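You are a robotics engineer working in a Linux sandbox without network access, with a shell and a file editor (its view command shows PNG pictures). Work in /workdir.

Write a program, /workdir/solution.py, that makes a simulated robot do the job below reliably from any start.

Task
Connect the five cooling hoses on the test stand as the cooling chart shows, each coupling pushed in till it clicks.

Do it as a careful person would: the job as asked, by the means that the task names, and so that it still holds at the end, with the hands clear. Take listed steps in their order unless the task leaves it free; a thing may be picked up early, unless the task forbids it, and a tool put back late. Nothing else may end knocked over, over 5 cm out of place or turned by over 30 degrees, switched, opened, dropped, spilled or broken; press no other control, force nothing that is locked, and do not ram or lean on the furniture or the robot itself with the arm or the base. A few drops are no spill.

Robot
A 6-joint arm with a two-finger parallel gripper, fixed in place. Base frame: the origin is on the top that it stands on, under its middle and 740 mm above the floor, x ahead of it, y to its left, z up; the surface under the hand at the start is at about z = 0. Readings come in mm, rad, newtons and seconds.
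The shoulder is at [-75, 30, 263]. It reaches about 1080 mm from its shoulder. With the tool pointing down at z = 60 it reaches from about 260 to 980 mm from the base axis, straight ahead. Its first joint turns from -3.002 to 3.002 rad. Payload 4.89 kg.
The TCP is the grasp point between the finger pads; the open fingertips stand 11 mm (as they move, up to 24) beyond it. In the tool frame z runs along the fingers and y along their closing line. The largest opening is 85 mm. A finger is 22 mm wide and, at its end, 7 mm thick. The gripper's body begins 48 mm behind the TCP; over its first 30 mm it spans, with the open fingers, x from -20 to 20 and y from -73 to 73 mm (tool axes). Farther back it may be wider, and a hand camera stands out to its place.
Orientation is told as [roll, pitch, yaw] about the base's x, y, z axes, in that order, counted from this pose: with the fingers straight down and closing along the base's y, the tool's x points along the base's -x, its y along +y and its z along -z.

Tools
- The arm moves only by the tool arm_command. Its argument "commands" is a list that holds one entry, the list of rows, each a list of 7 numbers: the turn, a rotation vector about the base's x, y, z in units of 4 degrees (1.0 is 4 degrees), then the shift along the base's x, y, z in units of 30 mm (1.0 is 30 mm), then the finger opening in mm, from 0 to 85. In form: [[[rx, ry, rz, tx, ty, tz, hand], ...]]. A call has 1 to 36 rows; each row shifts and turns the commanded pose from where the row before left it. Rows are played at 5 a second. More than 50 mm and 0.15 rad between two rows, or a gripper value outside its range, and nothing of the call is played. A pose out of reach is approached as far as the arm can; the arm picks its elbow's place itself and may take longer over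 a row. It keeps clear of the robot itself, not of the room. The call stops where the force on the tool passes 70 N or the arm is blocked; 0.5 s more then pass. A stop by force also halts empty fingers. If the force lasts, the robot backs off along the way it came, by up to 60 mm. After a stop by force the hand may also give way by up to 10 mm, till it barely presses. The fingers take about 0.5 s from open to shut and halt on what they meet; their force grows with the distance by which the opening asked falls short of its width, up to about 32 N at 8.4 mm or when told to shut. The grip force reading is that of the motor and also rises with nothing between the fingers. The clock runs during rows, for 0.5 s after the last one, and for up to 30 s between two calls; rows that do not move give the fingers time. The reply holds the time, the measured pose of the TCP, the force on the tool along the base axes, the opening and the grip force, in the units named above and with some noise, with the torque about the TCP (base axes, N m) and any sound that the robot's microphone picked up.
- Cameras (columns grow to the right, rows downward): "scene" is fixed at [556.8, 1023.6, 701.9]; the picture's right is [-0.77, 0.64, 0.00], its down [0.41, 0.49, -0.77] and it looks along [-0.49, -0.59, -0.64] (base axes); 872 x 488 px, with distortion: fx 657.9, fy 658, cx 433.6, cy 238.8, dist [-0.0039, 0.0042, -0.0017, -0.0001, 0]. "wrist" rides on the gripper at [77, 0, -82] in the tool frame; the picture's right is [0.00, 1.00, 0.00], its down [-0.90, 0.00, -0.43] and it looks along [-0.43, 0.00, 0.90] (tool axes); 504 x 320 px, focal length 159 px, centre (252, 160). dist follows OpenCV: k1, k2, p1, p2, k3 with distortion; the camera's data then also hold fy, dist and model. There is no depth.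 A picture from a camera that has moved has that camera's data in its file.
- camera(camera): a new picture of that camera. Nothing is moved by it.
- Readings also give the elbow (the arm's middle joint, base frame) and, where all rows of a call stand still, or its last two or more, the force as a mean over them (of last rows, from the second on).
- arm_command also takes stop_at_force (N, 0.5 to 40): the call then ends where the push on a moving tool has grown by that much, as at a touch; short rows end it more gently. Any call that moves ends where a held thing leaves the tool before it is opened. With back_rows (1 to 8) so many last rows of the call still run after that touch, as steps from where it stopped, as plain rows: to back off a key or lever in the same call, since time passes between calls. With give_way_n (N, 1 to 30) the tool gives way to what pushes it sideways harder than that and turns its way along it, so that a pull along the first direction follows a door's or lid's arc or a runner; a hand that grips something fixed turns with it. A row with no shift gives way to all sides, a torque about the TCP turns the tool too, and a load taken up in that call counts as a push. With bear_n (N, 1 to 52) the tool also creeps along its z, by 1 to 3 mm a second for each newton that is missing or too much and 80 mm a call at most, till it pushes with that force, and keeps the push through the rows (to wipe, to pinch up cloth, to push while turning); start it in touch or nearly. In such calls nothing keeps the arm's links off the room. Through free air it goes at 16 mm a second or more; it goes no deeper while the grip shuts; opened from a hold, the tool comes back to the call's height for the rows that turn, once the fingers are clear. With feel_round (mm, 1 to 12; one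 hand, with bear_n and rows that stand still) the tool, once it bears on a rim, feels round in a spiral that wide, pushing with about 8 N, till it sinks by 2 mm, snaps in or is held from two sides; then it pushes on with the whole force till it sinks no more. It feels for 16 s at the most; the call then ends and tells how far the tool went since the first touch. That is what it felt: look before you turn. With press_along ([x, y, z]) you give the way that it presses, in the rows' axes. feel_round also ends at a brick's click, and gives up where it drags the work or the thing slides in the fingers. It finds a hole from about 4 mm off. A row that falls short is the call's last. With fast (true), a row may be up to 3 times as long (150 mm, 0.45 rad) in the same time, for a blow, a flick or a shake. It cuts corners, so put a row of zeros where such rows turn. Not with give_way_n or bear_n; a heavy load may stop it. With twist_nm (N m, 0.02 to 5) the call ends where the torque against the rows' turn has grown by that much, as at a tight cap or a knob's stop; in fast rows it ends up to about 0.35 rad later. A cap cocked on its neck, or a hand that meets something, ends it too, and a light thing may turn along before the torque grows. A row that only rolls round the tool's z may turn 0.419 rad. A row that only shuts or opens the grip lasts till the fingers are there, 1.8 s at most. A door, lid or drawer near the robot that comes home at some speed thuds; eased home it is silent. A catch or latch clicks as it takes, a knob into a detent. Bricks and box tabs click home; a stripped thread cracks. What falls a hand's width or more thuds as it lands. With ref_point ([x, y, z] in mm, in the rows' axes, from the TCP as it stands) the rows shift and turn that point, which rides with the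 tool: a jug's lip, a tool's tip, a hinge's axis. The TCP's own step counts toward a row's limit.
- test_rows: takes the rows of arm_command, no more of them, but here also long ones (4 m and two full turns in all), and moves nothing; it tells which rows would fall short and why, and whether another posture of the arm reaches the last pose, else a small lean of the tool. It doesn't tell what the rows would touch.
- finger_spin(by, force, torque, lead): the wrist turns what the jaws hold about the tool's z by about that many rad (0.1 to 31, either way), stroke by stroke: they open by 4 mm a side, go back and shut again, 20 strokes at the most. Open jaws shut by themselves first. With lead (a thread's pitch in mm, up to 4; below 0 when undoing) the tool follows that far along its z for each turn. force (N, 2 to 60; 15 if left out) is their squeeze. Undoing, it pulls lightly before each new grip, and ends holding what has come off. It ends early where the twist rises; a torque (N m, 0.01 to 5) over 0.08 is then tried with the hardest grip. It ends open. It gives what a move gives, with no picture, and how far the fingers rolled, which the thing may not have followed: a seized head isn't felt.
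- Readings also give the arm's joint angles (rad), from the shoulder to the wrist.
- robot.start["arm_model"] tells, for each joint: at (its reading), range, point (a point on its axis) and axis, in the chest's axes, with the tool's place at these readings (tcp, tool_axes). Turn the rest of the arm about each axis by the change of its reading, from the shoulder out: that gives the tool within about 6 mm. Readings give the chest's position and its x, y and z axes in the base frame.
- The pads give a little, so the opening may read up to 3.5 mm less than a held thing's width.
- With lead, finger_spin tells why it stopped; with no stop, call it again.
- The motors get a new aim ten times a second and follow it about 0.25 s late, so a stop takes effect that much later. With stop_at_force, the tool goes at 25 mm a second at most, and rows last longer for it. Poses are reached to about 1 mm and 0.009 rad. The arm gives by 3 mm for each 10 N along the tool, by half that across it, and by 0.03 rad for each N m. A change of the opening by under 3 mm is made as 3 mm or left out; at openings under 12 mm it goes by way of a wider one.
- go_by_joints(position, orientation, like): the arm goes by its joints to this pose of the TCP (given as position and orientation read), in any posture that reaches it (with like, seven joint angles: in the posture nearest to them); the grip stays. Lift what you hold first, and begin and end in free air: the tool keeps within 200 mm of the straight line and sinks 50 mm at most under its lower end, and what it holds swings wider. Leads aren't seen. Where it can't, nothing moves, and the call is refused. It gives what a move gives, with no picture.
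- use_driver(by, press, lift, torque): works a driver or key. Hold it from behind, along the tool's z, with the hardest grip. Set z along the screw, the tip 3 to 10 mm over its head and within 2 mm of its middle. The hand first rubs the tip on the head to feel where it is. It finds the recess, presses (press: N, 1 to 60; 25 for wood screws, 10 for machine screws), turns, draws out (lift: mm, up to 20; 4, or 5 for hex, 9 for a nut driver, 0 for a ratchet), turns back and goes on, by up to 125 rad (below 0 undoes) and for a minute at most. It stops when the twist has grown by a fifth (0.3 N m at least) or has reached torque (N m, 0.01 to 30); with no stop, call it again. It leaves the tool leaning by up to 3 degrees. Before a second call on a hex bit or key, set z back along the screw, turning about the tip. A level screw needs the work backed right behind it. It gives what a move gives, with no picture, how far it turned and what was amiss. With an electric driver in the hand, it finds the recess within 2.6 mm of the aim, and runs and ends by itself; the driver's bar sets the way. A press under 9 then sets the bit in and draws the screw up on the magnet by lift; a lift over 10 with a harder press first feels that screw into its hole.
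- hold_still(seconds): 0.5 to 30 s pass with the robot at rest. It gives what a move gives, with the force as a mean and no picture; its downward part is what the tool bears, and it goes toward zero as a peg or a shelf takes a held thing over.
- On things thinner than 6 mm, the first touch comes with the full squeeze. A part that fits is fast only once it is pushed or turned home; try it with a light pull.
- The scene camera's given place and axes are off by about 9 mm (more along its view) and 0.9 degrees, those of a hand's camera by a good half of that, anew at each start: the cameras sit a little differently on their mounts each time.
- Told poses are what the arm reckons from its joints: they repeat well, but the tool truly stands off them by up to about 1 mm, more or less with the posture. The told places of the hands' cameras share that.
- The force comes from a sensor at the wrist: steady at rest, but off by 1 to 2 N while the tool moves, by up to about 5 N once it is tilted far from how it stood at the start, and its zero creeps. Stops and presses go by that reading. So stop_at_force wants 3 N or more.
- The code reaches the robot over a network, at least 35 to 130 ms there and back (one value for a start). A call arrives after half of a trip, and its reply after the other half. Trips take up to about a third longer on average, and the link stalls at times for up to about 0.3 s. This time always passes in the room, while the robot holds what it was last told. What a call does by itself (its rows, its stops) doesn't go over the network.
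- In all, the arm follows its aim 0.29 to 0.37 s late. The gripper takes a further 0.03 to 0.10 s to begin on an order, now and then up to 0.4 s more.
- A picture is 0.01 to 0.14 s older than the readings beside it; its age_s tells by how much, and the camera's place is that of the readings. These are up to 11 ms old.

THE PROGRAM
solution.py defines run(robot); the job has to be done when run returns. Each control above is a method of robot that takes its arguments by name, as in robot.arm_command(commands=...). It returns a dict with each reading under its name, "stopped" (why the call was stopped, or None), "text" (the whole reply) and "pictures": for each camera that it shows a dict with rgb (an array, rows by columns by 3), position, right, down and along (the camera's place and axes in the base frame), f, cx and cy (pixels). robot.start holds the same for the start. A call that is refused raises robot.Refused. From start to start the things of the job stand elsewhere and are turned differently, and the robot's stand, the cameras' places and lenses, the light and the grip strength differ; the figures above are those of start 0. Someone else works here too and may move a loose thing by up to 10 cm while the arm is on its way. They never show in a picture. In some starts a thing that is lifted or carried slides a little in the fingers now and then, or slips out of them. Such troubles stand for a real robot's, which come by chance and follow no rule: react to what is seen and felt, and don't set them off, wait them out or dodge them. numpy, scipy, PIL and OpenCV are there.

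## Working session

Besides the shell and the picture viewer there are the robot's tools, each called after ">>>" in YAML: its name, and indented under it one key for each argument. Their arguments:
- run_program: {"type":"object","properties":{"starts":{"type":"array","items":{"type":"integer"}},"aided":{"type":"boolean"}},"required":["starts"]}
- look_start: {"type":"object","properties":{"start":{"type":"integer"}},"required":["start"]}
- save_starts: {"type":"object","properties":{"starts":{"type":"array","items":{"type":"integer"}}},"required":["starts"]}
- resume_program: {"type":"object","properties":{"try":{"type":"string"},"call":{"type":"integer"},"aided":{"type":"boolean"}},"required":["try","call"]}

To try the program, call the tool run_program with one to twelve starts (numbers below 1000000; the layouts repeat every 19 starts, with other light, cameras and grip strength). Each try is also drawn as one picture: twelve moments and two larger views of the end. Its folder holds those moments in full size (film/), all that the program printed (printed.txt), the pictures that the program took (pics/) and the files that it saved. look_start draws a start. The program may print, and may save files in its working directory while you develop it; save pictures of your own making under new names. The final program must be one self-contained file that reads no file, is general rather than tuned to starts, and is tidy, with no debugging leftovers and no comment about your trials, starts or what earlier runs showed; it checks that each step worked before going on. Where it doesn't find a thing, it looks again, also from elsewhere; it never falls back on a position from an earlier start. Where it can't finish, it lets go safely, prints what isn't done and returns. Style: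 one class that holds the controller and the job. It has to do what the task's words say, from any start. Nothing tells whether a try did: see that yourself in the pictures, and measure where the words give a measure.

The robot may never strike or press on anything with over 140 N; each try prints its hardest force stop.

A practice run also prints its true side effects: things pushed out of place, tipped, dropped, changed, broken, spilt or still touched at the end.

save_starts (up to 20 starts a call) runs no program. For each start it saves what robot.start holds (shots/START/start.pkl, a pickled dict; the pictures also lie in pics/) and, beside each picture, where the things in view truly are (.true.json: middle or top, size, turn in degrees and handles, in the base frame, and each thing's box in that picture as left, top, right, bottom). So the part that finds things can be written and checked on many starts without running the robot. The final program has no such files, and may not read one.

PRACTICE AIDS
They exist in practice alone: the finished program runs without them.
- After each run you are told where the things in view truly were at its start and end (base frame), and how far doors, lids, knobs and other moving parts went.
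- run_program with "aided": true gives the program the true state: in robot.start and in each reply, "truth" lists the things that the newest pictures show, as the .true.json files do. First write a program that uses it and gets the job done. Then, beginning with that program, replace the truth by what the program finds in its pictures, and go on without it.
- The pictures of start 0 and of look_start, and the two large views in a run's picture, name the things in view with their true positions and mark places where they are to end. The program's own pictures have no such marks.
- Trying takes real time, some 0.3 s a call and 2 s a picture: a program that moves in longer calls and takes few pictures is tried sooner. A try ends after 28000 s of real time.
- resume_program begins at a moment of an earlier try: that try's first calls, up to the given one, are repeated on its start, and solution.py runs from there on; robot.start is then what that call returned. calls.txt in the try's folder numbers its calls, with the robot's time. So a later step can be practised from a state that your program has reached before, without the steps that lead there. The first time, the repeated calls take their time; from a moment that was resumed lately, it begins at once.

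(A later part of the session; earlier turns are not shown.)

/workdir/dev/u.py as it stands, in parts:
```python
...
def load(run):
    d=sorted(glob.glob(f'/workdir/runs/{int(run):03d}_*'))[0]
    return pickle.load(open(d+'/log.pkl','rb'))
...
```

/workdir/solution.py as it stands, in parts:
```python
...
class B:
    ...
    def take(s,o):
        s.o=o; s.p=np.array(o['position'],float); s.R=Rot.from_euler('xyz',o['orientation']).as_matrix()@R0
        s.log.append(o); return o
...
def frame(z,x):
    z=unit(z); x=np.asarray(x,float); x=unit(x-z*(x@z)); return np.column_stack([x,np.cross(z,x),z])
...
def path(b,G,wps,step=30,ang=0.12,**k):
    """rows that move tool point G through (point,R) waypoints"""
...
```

View /workdir/v/a.png

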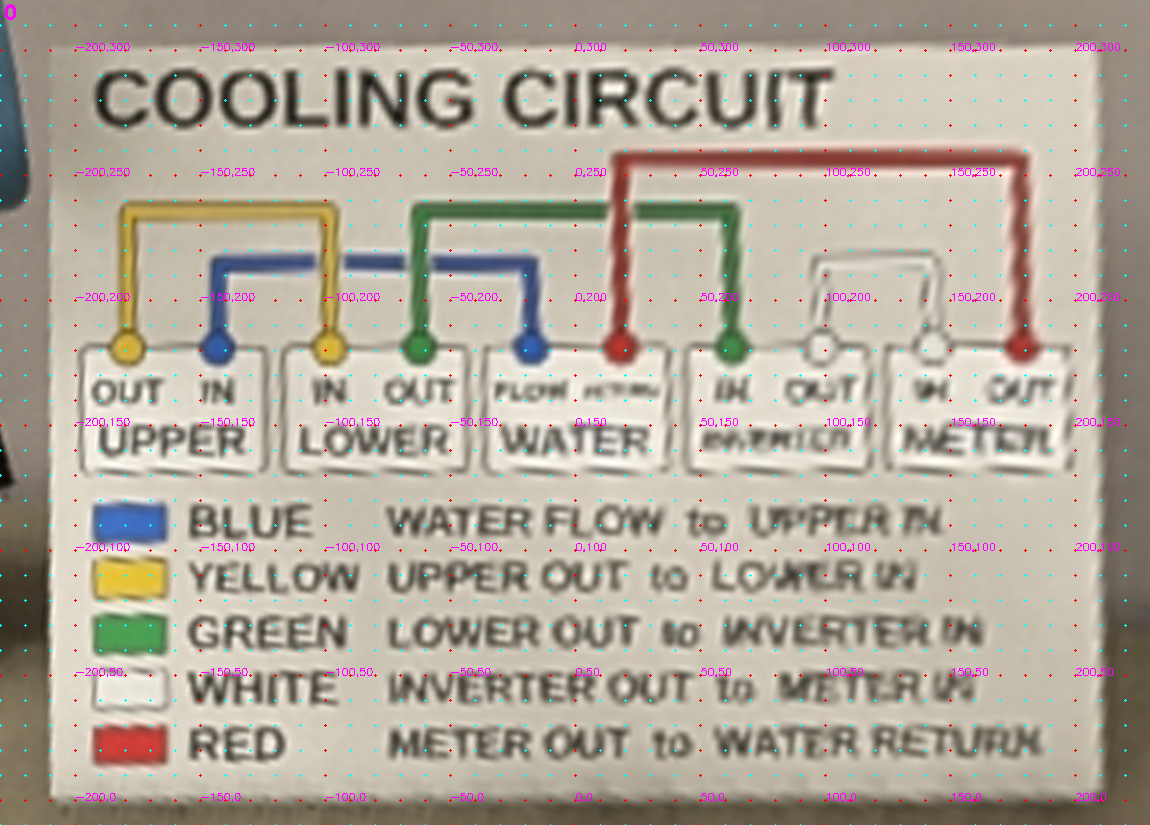

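```bash
mkdir -p /workdir/src && cd /workdir && cat > src/00_head.py <<'EOF'
"""Plugs the five cooling hoses into the test stand as its chart shows.

Lengths are in mm and angles in rad. A pose is a pair (position, rotation) of the TCP in the base frame. The stand
frame has s along the row of ports, t across it toward the chart and z up; its origin lies under the first port.
"""
from types import SimpleNamespace as Record

import cv2
import numpy as np
from scipy import ndimage, optimize, sparse, spatial
from scipy.spatial.transform import Rotation

UP = np.array([0.0, 0.0, 1.0])
TOOL_DOWN = np.diag([-1.0, 1.0, -1.0])
WIDE = 85.0

# The stand: five blocks with two upright ports each, on a plate. Boxes are (s0, s1, t0, t1, z0, z1).
PORT_S = np.array([94.0 * (k // 2) + 42.0 * (k % 2) for k in range(10)])
PORT_Z = 45.5
PORT_NAMES = ("UPPER OUT", "UPPER IN", "LOWER IN", "LOWER OUT", "WATER FLOW", "WATER RETURN",
              "INVERTER IN", "INVERTER OUT", "METER IN", "METER OUT")
BLOCK_RGB = ((170, 80, 45), (170, 80, 45), (165, 125, 45), (60, 64, 62), (160, 160, 160))
STAND_BOXES = ([(-36, 454, -60, 50, 0, 10)] + [(s - 21, s + 63, -33, 25, 10, 45) for s in PORT_S[::2]]
               + [(12, 30, 25, 45, 10, 62), (106, 124, 25, 45, 10, 62), (182, 236, 25, 46, 18, 34),
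                  (265, 341, 25, 43, 10, 43)])

# The chart: a leaning board whose diagram has one coloured dot for each port, in the order of the stand.
CHART_SIZE = (420.0, 300.0)
CHART_LEAN = np.radians(60)
CHART_DOTS = np.column_stack([(PORT_S - PORT_S.mean()) * 0.857, np.full(10, 181.0)])
CHART_KEYS = np.array([(-178.0, v) for v in (110, 88, 66, 44, 21)])

# The robot's own mounting plate, column and camera post, as boxes in the base frame.
MOUNT_BOXES = ((-120, 150, -215, 125, 70, 100), (-15, 135, -75, 75, 100, 330), (-110, -55, -195, -140, 100, 700))

# A coupling along its axis, from the middle of its sleeve toward its tip: (from, to, radius).
SLEEVE, NUT, STEM = (-9.0, 9.0, 7.5), (9.0, 23.0, 8.2), (23.0, 36.0, 3.5)
HOSE_RADIUS = 3.6
HOSE_LENGTH = {"blue": 324.0, "yellow": 274.0, "green": 324.0, "white": 254.0, "red": 324.0}
COLOURS = tuple(HOSE_LENGTH)


def unit(v):
    v = np.asarray(v, float)
    return v / np.maximum(np.linalg.norm(v, axis=-1, keepdims=True), 1e-9)


def turn(vector):
    return Rotation.from_rotvec(vector).as_matrix()


def turn_between(a, b):
    return Rotation.from_matrix(b @ a.T).as_rotvec()


def axes(z, x):
    """The rotation whose z axis is z and whose x axis is as near to x as can be."""
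    z = unit(z)
    x = unit(x - z * np.dot(x, z))
    return np.column_stack([x, np.cross(z, x), z])


def heading(azimuth, elevation=0.0):
    return np.array([np.cos(azimuth) * np.cos(elevation), np.sin(azimuth) * np.cos(elevation), np.sin(elevation)])


def ramp(value, low, high):
    return np.clip((value - low) / (high - low), 0.0, 1.0)


def lattice(*ranges):
    return np.stack(np.meshgrid(*ranges, indexing="ij"), -1).reshape(-1, len(ranges))


def box_skin(box, pitch):
    """Points on the top and the sides of a box."""
    low, high = np.array(box[::2], float), np.array(box[1::2], float)
    points = lattice(*[np.linspace(a, b, int(np.ceil((b - a) / pitch)) + 1) for a, b in zip(low, high)])
    return points[(points == high).any(1) | (points[:, :2] == low[:2]).any(1)]


def balls(points, radius):
    return np.column_stack([points, np.broadcast_to(radius, len(points))])


class Setback(Exception):
    """A step did not work out; it may be tried again."""


class HoseJob:
    """The arm's controller and the job of connecting the hoses."""

    def __init__(self, robot):
        self.robot = robot
        self.heard = ""
        self.note(robot.start)
        self.aim = (self.position, self.rotation)
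        self.opening = WIDE
        self.measure_arm(robot.start["arm_model"])
        self.lens_fault = np.zeros(6)
        self.balance = np.ones(3)
        self.stand = None
        self.chart = None
        self.circuit = {}
        self.plugged = {}
        self.held = None
        self.fixtures = np.zeros((0, 4))
        self.update_fixtures()

EOF
cat > src/10_arm.py <<'EOF'
    # ---------------------------------------------------------------- the arm

    def note(self, reply):
        self.position = np.array(reply["position"], float)
        self.rotation = Rotation.from_euler("xyz", reply["orientation"]).as_matrix() @ TOOL_DOWN
        self.joints = np.delete(np.array(reply["joint angles"], float), 2)
        self.force = np.array(reply["force"], float)
        self.width = float(reply["width"])
        self.heard += "".join(line for line in reply["text"].splitlines() if line.startswith("heard"))

    def measure_arm(self, model):
        point, axis = np.array(model["point"], float), np.array(model["axis"], float)
        left = axis[1]
        reach = abs(np.dot(np.array(model["tcp"]) - point[5], axis[6]))
        centre = np.array(model["tcp"]) - axis[6] * reach
        self.arm = Record(
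            shoulder=point[0] + np.array(self.robot.start["chest position"], float),
            side=np.dot(centre - point[0], left),
            upper=np.linalg.norm(np.cross(point[3] - point[1], left)),
            fore=np.linalg.norm(np.cross(point[4] - point[3], left)),
            wrist=abs(np.dot(centre - point[4], axis[5])),
            hand=reach,
            limits=np.delete(np.array(model["range"], float), 2, axis=0))

    def solve(self, pose):
        """The joint angles for a pose and balls that cover wrist and forearm, or None if it is out of reach."""
        position, rotation = pose
        arm, tool = self.arm, rotation[:, 2]
        centre = position - arm.hand * tool
        offset = centre - arm.shoulder
        radius = np.hypot(offset[0], offset[1])
        if radius < arm.side + 40:
            return None
        pan = np.arctan2(offset[1], offset[0]) - np.arcsin(arm.side / radius)
        out, left = heading(pan), heading(pan + np.pi / 2)
        bend = np.arccos(np.clip(tool @ left, -1, 1))
        pitch = np.arctan2(-tool @ out, -tool[2])
        link = np.sin(pitch) * UP - np.cos(pitch) * out
        wrist = centre + arm.wrist * link
        ahead, above = (wrist - arm.shoulder) @ out, wrist[2] - arm.shoulder[2]
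        cosine = (ahead ** 2 + above ** 2 - arm.upper ** 2 - arm.fore ** 2) / (2 * arm.upper * arm.fore)
        if abs(cosine) > 0.97 or np.sin(bend) < 0.2:
            return None
        elbow = np.arccos(cosine)
        lift = np.arctan2(ahead, above) - np.arctan2(arm.fore * np.sin(elbow), arm.upper + arm.fore * cosine)
        roll = np.arctan2(np.cross(link, rotation[:, 0]) @ tool, link @ rotation[:, 0])
        joints = np.array([pan, lift, elbow, (lift + elbow - pitch + 1.3) % (2 * np.pi) - 1.3, bend, roll])
        if (joints < arm.limits[:, 0] + 0.06).any() or (joints > arm.limits[:, 1] - 0.06).any():
            return None
        root = wrist - arm.side * left
        knee = arm.shoulder + arm.upper * (np.cos(lift) * UP + np.sin(lift) * out)
        chain = [np.linspace(centre - 25 * link, wrist, 4), np.linspace(wrist, root - 25 * left, 4),
                 np.linspace(root, knee, 8)]
        return joints, balls(np.vstack(chain), 50.0)

    @staticmethod
    def rotation_at(joints):
        pan, lift, elbow, nod, bend, roll = joints
        return (turn(UP * pan) @ turn([0, lift + elbow - nod, 0]) @ turn([np.pi / 2 - bend, 0, 0])
                @ turn(-UP * roll) @ TOOL_DOWN)

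    @staticmethod
    def hand_boxes(opening):
        """The y > 0 half of the hand as boxes (x0, x1, y0, y1, z0, z1) in the tool frame; the pad comes first."""
        y = opening / 2
        z = -77.5 + np.sqrt(57.5 ** 2 - (y - 5.7) ** 2)
        boxes = [(-11, 11, y, y + 7, z + 6, z + 44), (-7.5, 7.5, y + 6, y + 13.5, z, z + 37.5),
                 (-13.5, 13.5, y + 1, y + 14, z - 6, z + 7), (-13.5, 13.5, y + 7, y + 31, z - 13, z + 1),
                 (-20, 20, 0, 42, -105, -50), (-37, 37, 0, 37, -280, -85), (-55, -30, 0, 17, -121, -84),
                 (62, 97, 0, 22, -118, -83), (30, 70, 0, 15, -125, -97)]
        for a, b in np.linspace((y + 25.5, z - 6.5), (58 + opening / 18, -63 - opening / 3.6), 4)[1:]:
            boxes.append((-15, 15, a - 11, a + 6, b - 7, b + 9))
        for a, b in np.linspace((y + 7.5, z), (13.2, -77.5), 4)[1:3]:
            boxes.append((-19.5, 19.5, a - 7, a + 7, b - 10, b + 10))
        return np.array(boxes, float)

    def gap(self, pose, boxes, obstacles):
        """The least distance from the hand to any of these balls; below zero they overlap."""
        local = (obstacles[:, :3] - pose[0]) @ pose[1]
        local[:, 1] = np.abs(local[:, 1])
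        reach = obstacles[:, 3] + 25
        near = ((local > boxes[:, ::2].min(0) - reach[:, None]) & (local < boxes[:, 1::2].max(0) + reach[:, None]))
        near = near.all(1)
        if not near.any():
            return 25.0
        local = local[near, None]
        out = np.maximum(boxes[:, ::2] - local, local - boxes[:, 1::2])
        distance = np.linalg.norm(np.maximum(out, 0), axis=2) + np.minimum(out.max(2), 0)
        return min(25.0, (distance.min(1) - obstacles[near, 3]).min())

    @staticmethod
    def heights(pose, boxes):
        """How high the lowest corner of each of the hand's boxes is over the table."""
        x, y, z = pose[1][2]
        return (pose[0][2] + np.minimum(x * boxes[:, 0], x * boxes[:, 1]) - abs(y) * boxes[:, 3]
                + np.minimum(z * boxes[:, 4], z * boxes[:, 5]))

    def passable(self, poses, margin=8.0, floor=25.0, obstacles=None):
        """Whether the arm can follow these poses in one posture with room to spare."""
        obstacles = self.obstacles() if obstacles is None else obstacles
        boxes, before = self.hand_boxes(self.opening if self.held is None else 16.0), None
        for pose in poses:
            posture = self.solve(pose)
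            if posture is None or (before is not None and np.abs(posture[0] - before).max() > 0.6):
                return False
            before, links = posture
            if self.heights(pose, boxes).min() < floor or links[:, 2].min() < 65:
                return False
            low = links[links[:, 2] < 330]
            if len(low) and (spatial.distance.cdist(low[:, :3], obstacles[:, :3]) - obstacles[:, 3]).min() < 50:
                return False
            if self.gap(pose, boxes, obstacles) < margin:
                return False
        return True

    @staticmethod
    def line(start, end, step=40.0, angle=0.13, about=(0, 0, 0)):
        """Poses from start to end, along which the tool's point `about` goes straight."""
        swing = turn_between(start[1], end[1])
        a, b = start[0] + start[1] @ about, end[0] + end[1] @ about
        count = int(np.ceil(max(np.linalg.norm(b - a) / step, np.linalg.norm(swing) / angle, 1e-3)))
        rotations = [turn(swing * k / count) @ start[1] for k in range(1, count + 1)]
        return [(a + (b - a) * k / count - r @ about, r) for k, r in enumerate(rotations, 1)]

    def polyline(self, poses, **options):
        return [pose for a, b in zip(poses, poses[1:]) for pose in self.line(a, b, **options)]

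    def swing(self, start, end):
        """Poses along a straight line, turned the way that the joints take, so that none passes its limit."""
        a, b = self.solve(start), self.solve(end)
        if a is None or b is None:
            return self.line(start, end)
        count = int(np.ceil(max(np.linalg.norm(end[0] - start[0]) / 40, np.abs(b[0] - a[0]).max() / 0.12, 1)))
        shares = np.arange(1, count + 1) / count
        return [(start[0] + (end[0] - start[0]) * k, self.rotation_at(a[0] + (b[0] - a[0]) * k)) for k in shares]

    def rows(self, poses):
        rows, before = [], self.aim
        for pose in self.polyline([self.aim] + list(poses), step=48.0, angle=0.145):
            rows.append([*np.degrees(turn_between(before[1], pose[1])) / 4, *(pose[0] - before[0]) / 30, self.opening])
            before = pose
        return [[float(value) for value in row] for row in rows]

    def reachable(self, poses):
        """Asks the robot's own controller whether it would follow these poses."""
        every = int(np.ceil(len(poses) / 34))
        rows, before = [], self.aim
        for pose in poses[::-1][::every][::-1]:
            rows.append([*np.degrees(turn_between(before[1], pose[1])) / 4, *(pose[0] - before[0]) / 30, self.opening])
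            before = pose
        try:
            reply = self.robot.test_rows(commands=[[[float(value) for value in row] for row in rows]])
        except self.robot.Refused:
            return False
        return "every row is in reach" in reply["text"]

    def play(self, poses, **options):
        """Moves through the poses; returns why the arm stopped early, or None."""
        rows = self.rows(poses)
        while rows:
            reply = self.robot.arm_command(commands=[rows[:36]], **options)
            rows = rows[36:]
            self.note(reply)
            if reply["stopped"]:
                self.aim = (self.position, self.rotation)
                return reply["stopped"]
        self.aim = poses[-1]
        return None

    def move(self, poses, **options):
        """Moves through free air, and fails if the arm is stopped or falls short."""
        stopped = self.play(poses, **options)
        slip, twist = self.position - self.aim[0], turn_between(self.aim[1], self.rotation)
        if stopped or np.linalg.norm(slip) > 4 or np.linalg.norm(twist) > 0.04:
            self.aim = (self.position, self.rotation)
            raise Setback(f"a move ended early ({stopped or 'it fell short'})")
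        self.aim = (self.aim[0] + 0.3 * slip, turn(0.3 * twist) @ self.aim[1])

    def set_opening(self, opening):
        self.opening = float(opening)
        self.play([self.aim])

    def route(self, goal):
        """A clear way for the hand from here to a pose, or None."""
        if not self.passable([goal]):
            return None
        start = self.aim
        for height in (0, 220, 300, 380, 460):
            for back in (0, 60):
                leave = (start[0] - back * start[1][:, 2], start[1])
                enter = (goal[0] - back * goal[1][:, 2], goal[1])
                first, last = [(p + UP * max(0.0, height - p[2]), r) for p, r in (leave, enter)]
                poses = (self.polyline([start, leave, first]) + self.swing(first, last)
                         + self.polyline([last, enter, goal]))
                poses = [b for a, b in zip([start] + poses, poses) if self.apart(a, b)] or [goal]
                if self.passable(poses) and self.reachable(poses):
                    return poses
        return None

    @staticmethod
    def apart(a, b):
        return np.linalg.norm(a[0] - b[0]) > 0.05 or np.abs(a[1] - b[1]).max() > 1e-3

    def travel(self, goal):
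        poses = self.route(goal)
        if poses is None:
            raise Setback("found no clear way for the hand")
        self.move(poses)

    # ---------------------------------------------------------------- what is in the way

    def world(self, points):
        """From the stand frame to the base frame."""
        return np.asarray(points, float) @ self.stand.rotation.T + self.stand.origin

    def on_stand(self, points):
        return (np.asarray(points, float) - self.stand.origin) @ self.stand.rotation

    def port(self, number):
        return self.world([PORT_S[number], 0, self.stand.top])

    def update_fixtures(self):
        parts = [balls(box_skin(box, 18), 14.0) for box in MOUNT_BOXES]
        self.mount = np.vstack(parts)
        parts = []
        if self.stand is not None:
            parts += [balls(self.world(box_skin(box, 6)), 0.0) for box in STAND_BOXES]
        if self.chart is not None:
            width, height = CHART_SIZE
            face = lattice(np.linspace(-width / 2, width / 2, 36), np.linspace(0, height, 26))
            parts.append(balls(self.chart_points(self.chart, face), 7.0 + face[:, 1] / 40))
        self.fixtures = np.vstack(parts + [self.mount])

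    def obstacles(self):
        return self.fixtures

EOF
cat > src/20_see.py <<'EOF'
    # ---------------------------------------------------------------- pictures

    def make_view(self, picture, wrist=True):
        rgb = np.asarray(picture["rgb"])
        told = np.column_stack([picture["right"], picture["down"], picture["along"]]).astype(float)
        view = Record(rgb=rgb, wrist=wrist, told=(np.array(picture["position"], float), told), focal=picture["f"],
                      centre=np.array([picture["cx"], picture["cy"]], float) - 0.5, maps=None,
                      tool=(self.position, self.rotation), free=np.ones(rgb.shape[:2], np.float32))
        self.place_camera(view, self.lens_fault if wrist else np.zeros(6))
        if wrist:
            self.mask_hand(view)
        return view

    @staticmethod
    def place_camera(view, fault):
        view.position = view.told[0] + view.told[1] @ fault[:3]
        view.rotation = view.told[1] @ turn(fault[3:])

    def mask_hand(self, view):
        boxes = self.hand_boxes(self.width)
        for box in boxes[boxes[:, 5] > -80]:
            corners = lattice(box[:2], box[2:4], np.maximum(box[4:], -75))
            for side in (1, -1):
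                pixels, _ = self.project(view, corners * (1, side, 1) @ self.rotation.T + self.position)
                cv2.fillConvexPoly(view.free, cv2.convexHull(np.round(pixels).astype(np.int32)), 0.0)

    def snap(self, camera="wrist"):
        return self.make_view(self.robot.camera(camera=camera)["pictures"][camera], camera == "wrist")

    @staticmethod
    def project(view, points):
        local = (points - view.position) @ view.rotation
        depth = local[..., 2]
        pixels = local[..., :2] / np.maximum(depth, 1.0)[..., None] * view.focal + view.centre
        return np.clip(pixels, -5000, 5000), depth

    def sample(self, view, image, points):
        """The values of an image where these points appear; zero outside it."""
        pixels = self.project(view, points)[0].astype(np.float32)
        flat = pixels.reshape(-1, 2)
        padded = np.vstack([flat, np.zeros((-len(flat) % 256, 2), np.float32)]).reshape(-1, 256, 2)
        values = cv2.remap(image, padded, None, cv2.INTER_LINEAR, borderMode=cv2.BORDER_CONSTANT)
        return values.reshape((-1,) + image.shape[2:])[:len(flat)].reshape(pixels.shape[:-1] + image.shape[2:])

    def camera_pose(self, target, azimuth, elevation, distance, above=0.15):
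        """The tool pose that shows a point from a direction; azimuth 0 is the stand's front.

        The point appears `above` rad over the picture's middle, clear of the fingers.
        """
        place, axes_on_tool = self.camera_on_tool
        azimuth += self.stand.yaw - np.pi / 2
        along = -heading(azimuth, elevation + above)
        camera = axes(along, heading(azimuth + np.pi / 2))
        rotation = camera @ axes_on_tool.T
        return target + distance * heading(azimuth, elevation) - rotation @ place, rotation

    def look(self, target, choices):
        """Takes a picture of a point from the first of these (azimuth, elevation, distance) that the arm can take."""
        for azimuth, elevation, distance in choices:
            poses = self.route(self.camera_pose(target, np.radians(azimuth), np.radians(elevation), distance))
            if poses is not None:
                self.move(poses + poses[-1:])
                return self.snap()
        return None

    # ---------------------------------------------------------------- finding the stand

    @staticmethod
    def tones(rgb):
        """Redness, yellowness and lightness, none of which changes its pattern with the exposure."""
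        r, g, b = np.moveaxis(np.log(rgb.astype(np.float32) + 12), -1, 0)
        return np.stack([1.5 * (r - g), g - b, 0.6 * g], -1)

    def stand_pattern(self, pitch):
        s, t = np.meshgrid(np.arange(-21, 439, 1.0), np.arange(-33, 25, 1.0))
        rgb = np.full(s.shape + (3,), 70.0, np.float32)
        for block, colour in enumerate(BLOCK_RGB):
            rgb[np.abs(s - 94 * block - 21) < 42] = colour
        across = np.abs(s[..., None] - PORT_S).min(-1)
        rgb[(across < 18.5) & (np.abs(t + 24.5) < 6.5)] = 190
        rgb[np.hypot(across, t) < 9] = 130
        rgb[np.hypot(across, t) < 4] = 30
        return self.tones(cv2.resize(rgb, None, fx=1 / pitch, fy=1 / pitch, interpolation=cv2.INTER_AREA))

    def match_stand(self, view, middle, span, yaws, pitch):
        """Slides the pattern of the blocks over a top view; returns the best likeness and the stand's pose."""
        pattern, image = self.stand_pattern(pitch), self.tones(cv2.GaussianBlur(view.rgb, (0, 0), 0.8))
        s, t = np.arange(-span - 230, span + 230, pitch), np.arange(-span - 30, span + 30, pitch)
        plane = np.stack(np.broadcast_arrays(s[None], t[:, None], 0.0), -1)
        best = (-1.0, None)
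        for yaw in yaws:
            rotation = turn(UP * yaw)
            points = plane @ rotation.T + (middle[0], middle[1], PORT_Z)
            pixels = self.project(view, points)[0].astype(np.float32)
            top = cv2.remap(image, pixels, None, cv2.INTER_LINEAR, borderMode=cv2.BORDER_REPLICATE)
            likeness = cv2.matchTemplate(top, pattern, cv2.TM_CCOEFF_NORMED)
            _, score, _, (column, row) = cv2.minMaxLoc(likeness)
            if score > best[0]:
                corner = points[row, column] * (1, 1, 0)
                best = (score, self.stand_at(corner + rotation @ (21.5 - pitch / 2, 33.5 - pitch / 2, 0), yaw))
        return best

    @staticmethod
    def stand_at(origin, yaw, top=PORT_Z):
        return Record(origin=np.array([origin[0], origin[1], 0.0]), yaw=yaw, rotation=turn(UP * yaw), top=top)

    def spot_stand(self, view):
        """Takes the stand's pose from a picture that shows most of it; tells whether it did."""
        ahead = view.position + view.rotation[:, 2] * min(view.position[2] / max(-view.rotation[2, 2], 0.05), 1000)
        score, stand = self.match_stand(view, ahead, 480, np.radians(np.arange(0, 360, 3)), 5.0)
        middle = stand.origin + stand.rotation[:, 0] * PORT_S.mean()
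        score, stand = self.match_stand(view, middle, 30, stand.yaw + np.radians(np.arange(-3, 3.1, 0.5)), 2.0)
        self.score = score
        if score < 0.5:
            return False
        self.stand = stand
        self.update_fixtures()
        return True

    def find_port(self, view, centre, span):
        """The pixel of the dark bore in its bright ring near a port's supposed place, or None."""
        steps = np.arange(-span - 8, span + 8.01, 0.5)
        points = centre + np.stack(np.broadcast_arrays(steps[None], steps[:, None], 0.0), -1)
        if np.linalg.norm(centre - view.position) > 300 or self.sample(view, view.free, points).min() < 0.99:
            return None
        patch = self.sample(view, view.rgb.min(2).astype(np.float32), points)
        radius = np.hypot(*np.meshgrid(np.arange(-8, 8.01, 0.5), np.arange(-8, 8.01, 0.5))).astype(np.float32)
        likeness = cv2.matchTemplate(patch, ramp(radius, 3.5, 5.5), cv2.TM_CCOEFF_NORMED, mask=(radius <= 8) * np.float32(1))
        likeness = cv2.resize(np.nan_to_num(likeness, posinf=0, neginf=0), None, fx=5, fy=5, interpolation=cv2.INTER_CUBIC)
        _, score, _, spot = cv2.minMaxLoc(likeness)
        offset = (np.array(spot) - 2) / 10 - span
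        return self.project(view, centre + np.append(offset, 0))[0] if score > 0.7 else None

    def calibrate(self, views):
        """Solves for the stand's pose and the hand camera's true seat from the ports in several pictures."""
        def adopt(values):
            self.stand, self.lens_fault = self.stand_at(values[:2], values[2], values[3]), values[4:]
            for view in views:
                self.place_camera(view, self.lens_fault)

        def misses(values):
            adopt(values)
            ports = [self.port(number) for number in range(10)]
            pixels = [self.project(view, ports[number])[0] - pixel for view, number, pixel in sightings]
            return np.concatenate(pixels + [(values[3:] - (PORT_Z, 0, 0, 0, 0, 0, 0)) / (0.6, 20, 20, 20, 0.03, 0.03, 0.03)])

        values = np.array([*self.stand.origin[:2], self.stand.yaw, self.stand.top, *self.lens_fault])
        for span in (14, 5, 3):
            sightings = [(view, number, self.find_port(view, self.port(number), span))
                         for view in views for number in range(10)]
            sightings = [sighting for sighting in sightings if sighting[2] is not None]
            if len(sightings) < 16:
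                return False
            fit = optimize.least_squares(misses, values, loss="soft_l1", f_scale=0.5, x_scale="jac")
            values = fit.x
            adopt(values)
        self.update_fixtures()
        self.cal = (len(sightings), np.median(np.abs(fit.fun)))
        return np.median(np.abs(fit.fun)) < 0.5

    # ---------------------------------------------------------------- the chart

    @staticmethod
    def chart_points(places, spots):
        """Where spots (across, up) of the chart's face are when the middle of its foot is at (x, y, yaw)."""
        places = np.asarray(places, float)[..., None, :]
        across, back = spots[:, 0], spots[:, 1] * np.cos(CHART_LEAN)
        cosine, sine = np.cos(places[..., 2]), np.sin(places[..., 2])
        x, y = places[..., 0] + across * cosine - back * sine, places[..., 1] + across * sine + back * cosine
        return np.stack(np.broadcast_arrays(x, y, 4 + spots[:, 1] * np.sin(CHART_LEAN)), -1)

    def spot_chart(self, view):
        """Finds the chart as a pale board with colour where its keys and dots are; tells whether it did."""
        rgb = view.rgb.astype(np.float32) * self.balance
        pale = np.log(rgb.min(2) + 12)
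        vivid = ramp(1 - (rgb.min(2) + 8) / (rgb.max(2) + 8), 0.35, 0.6) * ramp(rgb.max(2), 25, 60)
        half, height = CHART_SIZE[0] / 2, CHART_SIZE[1]
        rim = np.array([(u, v, 0, side) for u in np.linspace(-190, 190, 8) for v, side in ((0, -1), (height, 1))]
                       + [(side * half, v, side, 0) for v in np.linspace(20, 280, 6) for side in (-1, 1)])
        marks = np.vstack([CHART_KEYS, CHART_DOTS])

        def likeness(places, blur):
            sigma = max(blur * view.focal / np.linalg.norm(view.position - self.world([209, 300, 130])), 0.4)
            maps = cv2.GaussianBlur(np.dstack([pale, vivid]), (0, 0), sigma)
            inside, outside = [self.chart_points(places, rim[:, :2] + rim[:, 2:] * side * (3 + blur)) for side in (-1, 1)]
            seen = self.sample(view, view.free, inside) * self.sample(view, view.free, outside) > 0.99
            edge = self.sample(view, maps, inside)[..., 0] - self.sample(view, maps, outside)[..., 0]
            colour = self.sample(view, maps, self.chart_points(places, marks))[..., 1]
            return (np.clip(edge / 0.25, -1, 1) * seen).mean(-1) + colour.mean(-1)

        spots = lattice(np.arange(-50, 470, 10), np.arange(90, 400, 10), np.radians(np.arange(-45, 46, 4)))
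        places = np.column_stack([self.world(spots * (1, 1, 0))[:, :2], spots[:, 2] + self.stand.yaw])
        for blur, step in ((6, 4.0), (3, 1.5), (1, 0.5)):
            place = places[np.argmax(likeness(places, blur))]
            places = place + lattice(*[np.arange(-4, 5)] * 3) * (step, step, step / 200)
        scores = likeness(places, 1)
        self.score = scores.max()
        if scores.max() < 0.8:
            return False
        self.chart = places[np.argmax(scores)]
        self.update_fixtures()
        return True

    def read_chart(self, view):
        """Reads each port's colour off the diagram; tells whether that gave two ports for each hose."""
        patch = lattice([-2.5, 0, 2.5], [-2.5, 0, 2.5])
        rgb = view.rgb.astype(np.float32)
        paper = self.chart_points(self.chart, lattice(np.linspace(-180, 180, 25), np.linspace(10, 290, 25)))
        paper = self.sample(view, rgb, paper)
        paper = paper[(paper.min(1) > np.median(paper.min(1))) & (paper.max(1) < 250)]
        paper = np.median(paper, axis=0) if len(paper) > 20 else np.ones(3)
        names = []
        for dot in CHART_DOTS:
            points = self.chart_points(self.chart, dot + patch)
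            r, g, b = np.log(np.median(self.sample(view, rgb, points), axis=0) / paper + 1e-3)
            if self.sample(view, view.free, points).min() < 0.99:
                return False
            leads = {"blue": b - g, "green": g - max(r, b), "red": r - g - 0.2, "yellow": min(r, g) - b, "white": 0.22}
            names.append(max(leads, key=leads.get))
        self.names = names
        if any(names.count(colour) != 2 for colour in COLOURS):
            return False
        self.circuit = {colour: [port for port, name in enumerate(names) if name == colour] for colour in COLOURS}
        return True

EOF
cat > src/90_job.py <<'EOF'
    # ---------------------------------------------------------------- the job

    def survey(self):
        start = self.robot.start["pictures"]
        wrist = self.make_view(start["wrist"])
        self.camera_on_tool = (self.rotation.T @ (wrist.position - self.position), self.rotation.T @ wrist.rotation)
        scene = self.make_view(start["scene"], False)
        print(self.spot_stand(scene), self.score, self.stand.origin, self.stand.yaw)
        print(self.spot_chart(scene), self.score, self.chart)
        self.move(self.line(self.aim, (self.position + UP * max(0, 360 - self.position[2]), self.rotation)))
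        view = self.look(self.world([209, 20, PORT_Z]), [(0, 60, 330), (0, 70, 380)])
        print(self.spot_stand(view), self.score, self.stand.origin, self.stand.yaw)
        views = []
        for s, azimuth, elevation in ((330, -45, 60), (330, 0, 80), (90, 0, 80), (90, 45, 60), (150, 80, 80), (330, 80, 80), (260, 10, 50)):
            views.append(self.look(self.world([s, 0, PORT_Z]), [(azimuth, elevation, 180), (azimuth / 2, elevation, 200)]))
        print([v is None for v in views])
        print(self.calibrate([v for v in views if v]), self.cal, self.stand.origin, self.stand.yaw, self.stand.top, self.lens_fault)
        view = self.look(self.chart_points(self.chart, np.array([[0, 130.0]]))[0], [(0, 35, 380), (0, 45, 420)])
        print(self.spot_chart(view), self.score, self.chart)
        print(self.read_chart(view), self.circuit)
        for t, azimuth, elevation, distance in ((110, 0, 80, 280), (-130, 0, 85, 280), (-130, 0, 55, 280)):
            self.look(self.world([209, t, 0]), [(azimuth, elevation, distance)])
        for s, t, azimuth, elevation, distance in ((40, -130, 40, 60, 170), (380, -130, 0, 60, 170), (380, 100, 30, 75, 190), (60, 100, 60, 75, 190)):
            self.look(self.world([s, t, 0]), [(azimuth, elevation, distance)])


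def run(robot):
    HoseJob(robot).survey()
EOF
cat > dev/wrap.py <<'EOF'


_run = run
class _Spy:
    def __init__(s, robot):
        s._r = robot; s.start = robot.start; s.Refused = robot.Refused; s.log = [dict(robot.start, _call='start')]; s.truth = robot.start.get('truth'); s.n = 0
        s.last = robot.start
    def __getattr__(s, name):
        def call(**k):
            s.n += 1
            o = getattr(s._r, name)(**k)
            if 'position' in o: s.last = o
            s.log.append(dict(o, _call=name, _args=k, _n=s.n, _last={q: s.last[q] for q in ('position', 'orientation', 'width', 'time', 'joint angles', 'force', 'text')}))
            if o.get('truth') is not None: s.truth = o['truth']
            return o
        return call
def run(robot):
    import pickle
    np.set_printoptions(precision=2, suppress=True, linewidth=200)
    spy = _Spy(robot)
    try:
        _run(spy)
    finally:
        pickle.dump(spy.log, open('log.pkl', 'wb'))
EOF
cat > build.sh <<'EOF'
#!/bin/bash
cd /workdir
cat src/*.py > dev/core.py
if [ "$1" = final ]; then grep -v '#DBG' dev/core.py > solution.py; else cat dev/core.py dev/wrap.py > solution.py; fi
python3 -m py_compile solution.py && rm -rf __pycache__
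EOF
chmod +x build.sh && ./build.sh && cat > dev/t1.py <<'EOF'
import sys,time; sys.path.insert(0,'/workdir/dev')
from core import *
import pickle
np.set_printoptions(precision=2, suppress=True, linewidth=200)
for i in range(19):
    st=pickle.load(open(f'/workdir/shots/{i}/start.pkl','rb'))
    j=HoseJob(Record(start=st)); t=time.time()
    q=j.solve(j.aim)[0]
    sc=j.make_view(st['pictures']['scene'],False)
    a=j.spot_stand(sc); sa=j.score; t1=time.time()-t; b=j.spot_chart(sc)
    print(i,abs(q-j.joints).max().round(3),abs(j.rotation_at(q)-j.rotation).max().round(4),a,round(sa,2),j.stand.origin,round(np.degrees(j.stand.yaw),1),b,round(j.score,2),j.on_stand([*j.chart[:2],0]) if b else '',np.degrees(j.chart[2]-j.stand.yaw).round() if b else '',b and j.read_chart(sc),round(t1,1),round(time.time()-t,1))
EOF
python3 dev/t1.py
```

```text
0 0.001 0.0 True 0.8 [273.99 557.51   0.  ] 225.5 True 1.63 [ 64.96 191.37   0.  ] -8.0 True 2.7 3.9
1 0.002 0.0 True 0.78 [ 220.91 -202.57    0.  ] -0.5 True 1.03 [282.02 267.52   0.  ] -11.0 False 2.7 3.9
2 0.002 0.0 True 0.79 [ 225.  -219.1    0. ] 0.0 True 1.69 [253.5 208.    0. ] 3.0 True 2.7 3.9
3 0.001 0.0 True 0.79 [ 199.25 -199.82    0.  ] -1.0 True 1.15 [289.1  164.48   0.  ] -3.0 False 2.8 3.9
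4 0.002 0.0 True 0.77 [ 204.  -195.1    0. ] 0.0 True 1.61 [198. 270.   0.] -1.0 True 2.3 3.3
5 0.001 0.0 True 0.75 [ 181.2  -210.91    0.  ] 0.5 True 1.69 [320.5 220.5   0. ] 19.0 True 2.3 3.4
6 0.001 0.0 True 0.74 [295.85 566.08   0.  ] 224.5 True 1.1 [ 68.53 236.35   0.  ] 5.0 True 2.8 4.1
7 0.002 0.0 True 0.73 [ 203.3 -200.6    0. ] 0.0 True 1.62 [338.5 206.    0. ] 4.0 True 2.5 3.6
8 0.001 0.0 True 0.74 [ 173.2  -199.23    0.  ] 0.5 True 1.17 [211.52 192.57   0.  ] -7.0 True 2.5 3.6
9 0.001 0.0 True 0.81 [ 214.79 -186.71    0.  ] 0.5 True 1.71 [315.   189.54   0.  ] -11.0 True 2.7 3.7
10 0.003 0.0 True 0.75 [ 220.4  -202.61    0.  ] 0.5 True 1.58 [312.02 191.98   0.  ] 14.0 True 2.3 3.4
11 0.002 0.0 True 0.81 [ 204.31 -197.39    0.  ] -0.5 True 1.69 [215.04 215.96   0.  ] -15.0 True 2.3 3.4
12 0.001 0.0 True 0.76 [ 206.92 -215.35    0.  ] 0.5 True 1.74 [335.48 177.54   0.  ] -7.0 True 2.4 3.3
13 0.001 0.0 True 0.75 [ 200.32 -209.31    0.  ] 0.5 True 1.72 [190.48 208.     0.  ] 13.0 True 2.2 3.2
14 0.0 0.0 True 0.73 [ 189.1 -195.4    0. ] 0.0 True 1.26 [213. 259.   0.] -6.0 True 2.1 3.2
15 0.002 0.0 True 0.81 [ 210.03 -191.2     0.  ] 0.0 True 1.54 [262.5 230.    0. ] -10.0 True 2.1 3.1
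16 0.001 0.0 True 0.85 [ 203.5 -179.8    0. ] 0.0 True 1.69 [278.5 167.    0. ] -4.0 True 2.5 3.5
17 0.001 0.0 True 0.73 [ 232.89 -190.79    0.  ] -0.5 True 1.34 [204.01 208.45   0.  ] 0.0 False 2.4 3.7
18 0.001 0.0 True 0.71 [ 193.19 -208.15    0.  ] 0.5 True 1.79 [281.51 211.49   0.  ] 4.0 True 2.6 3.6
```

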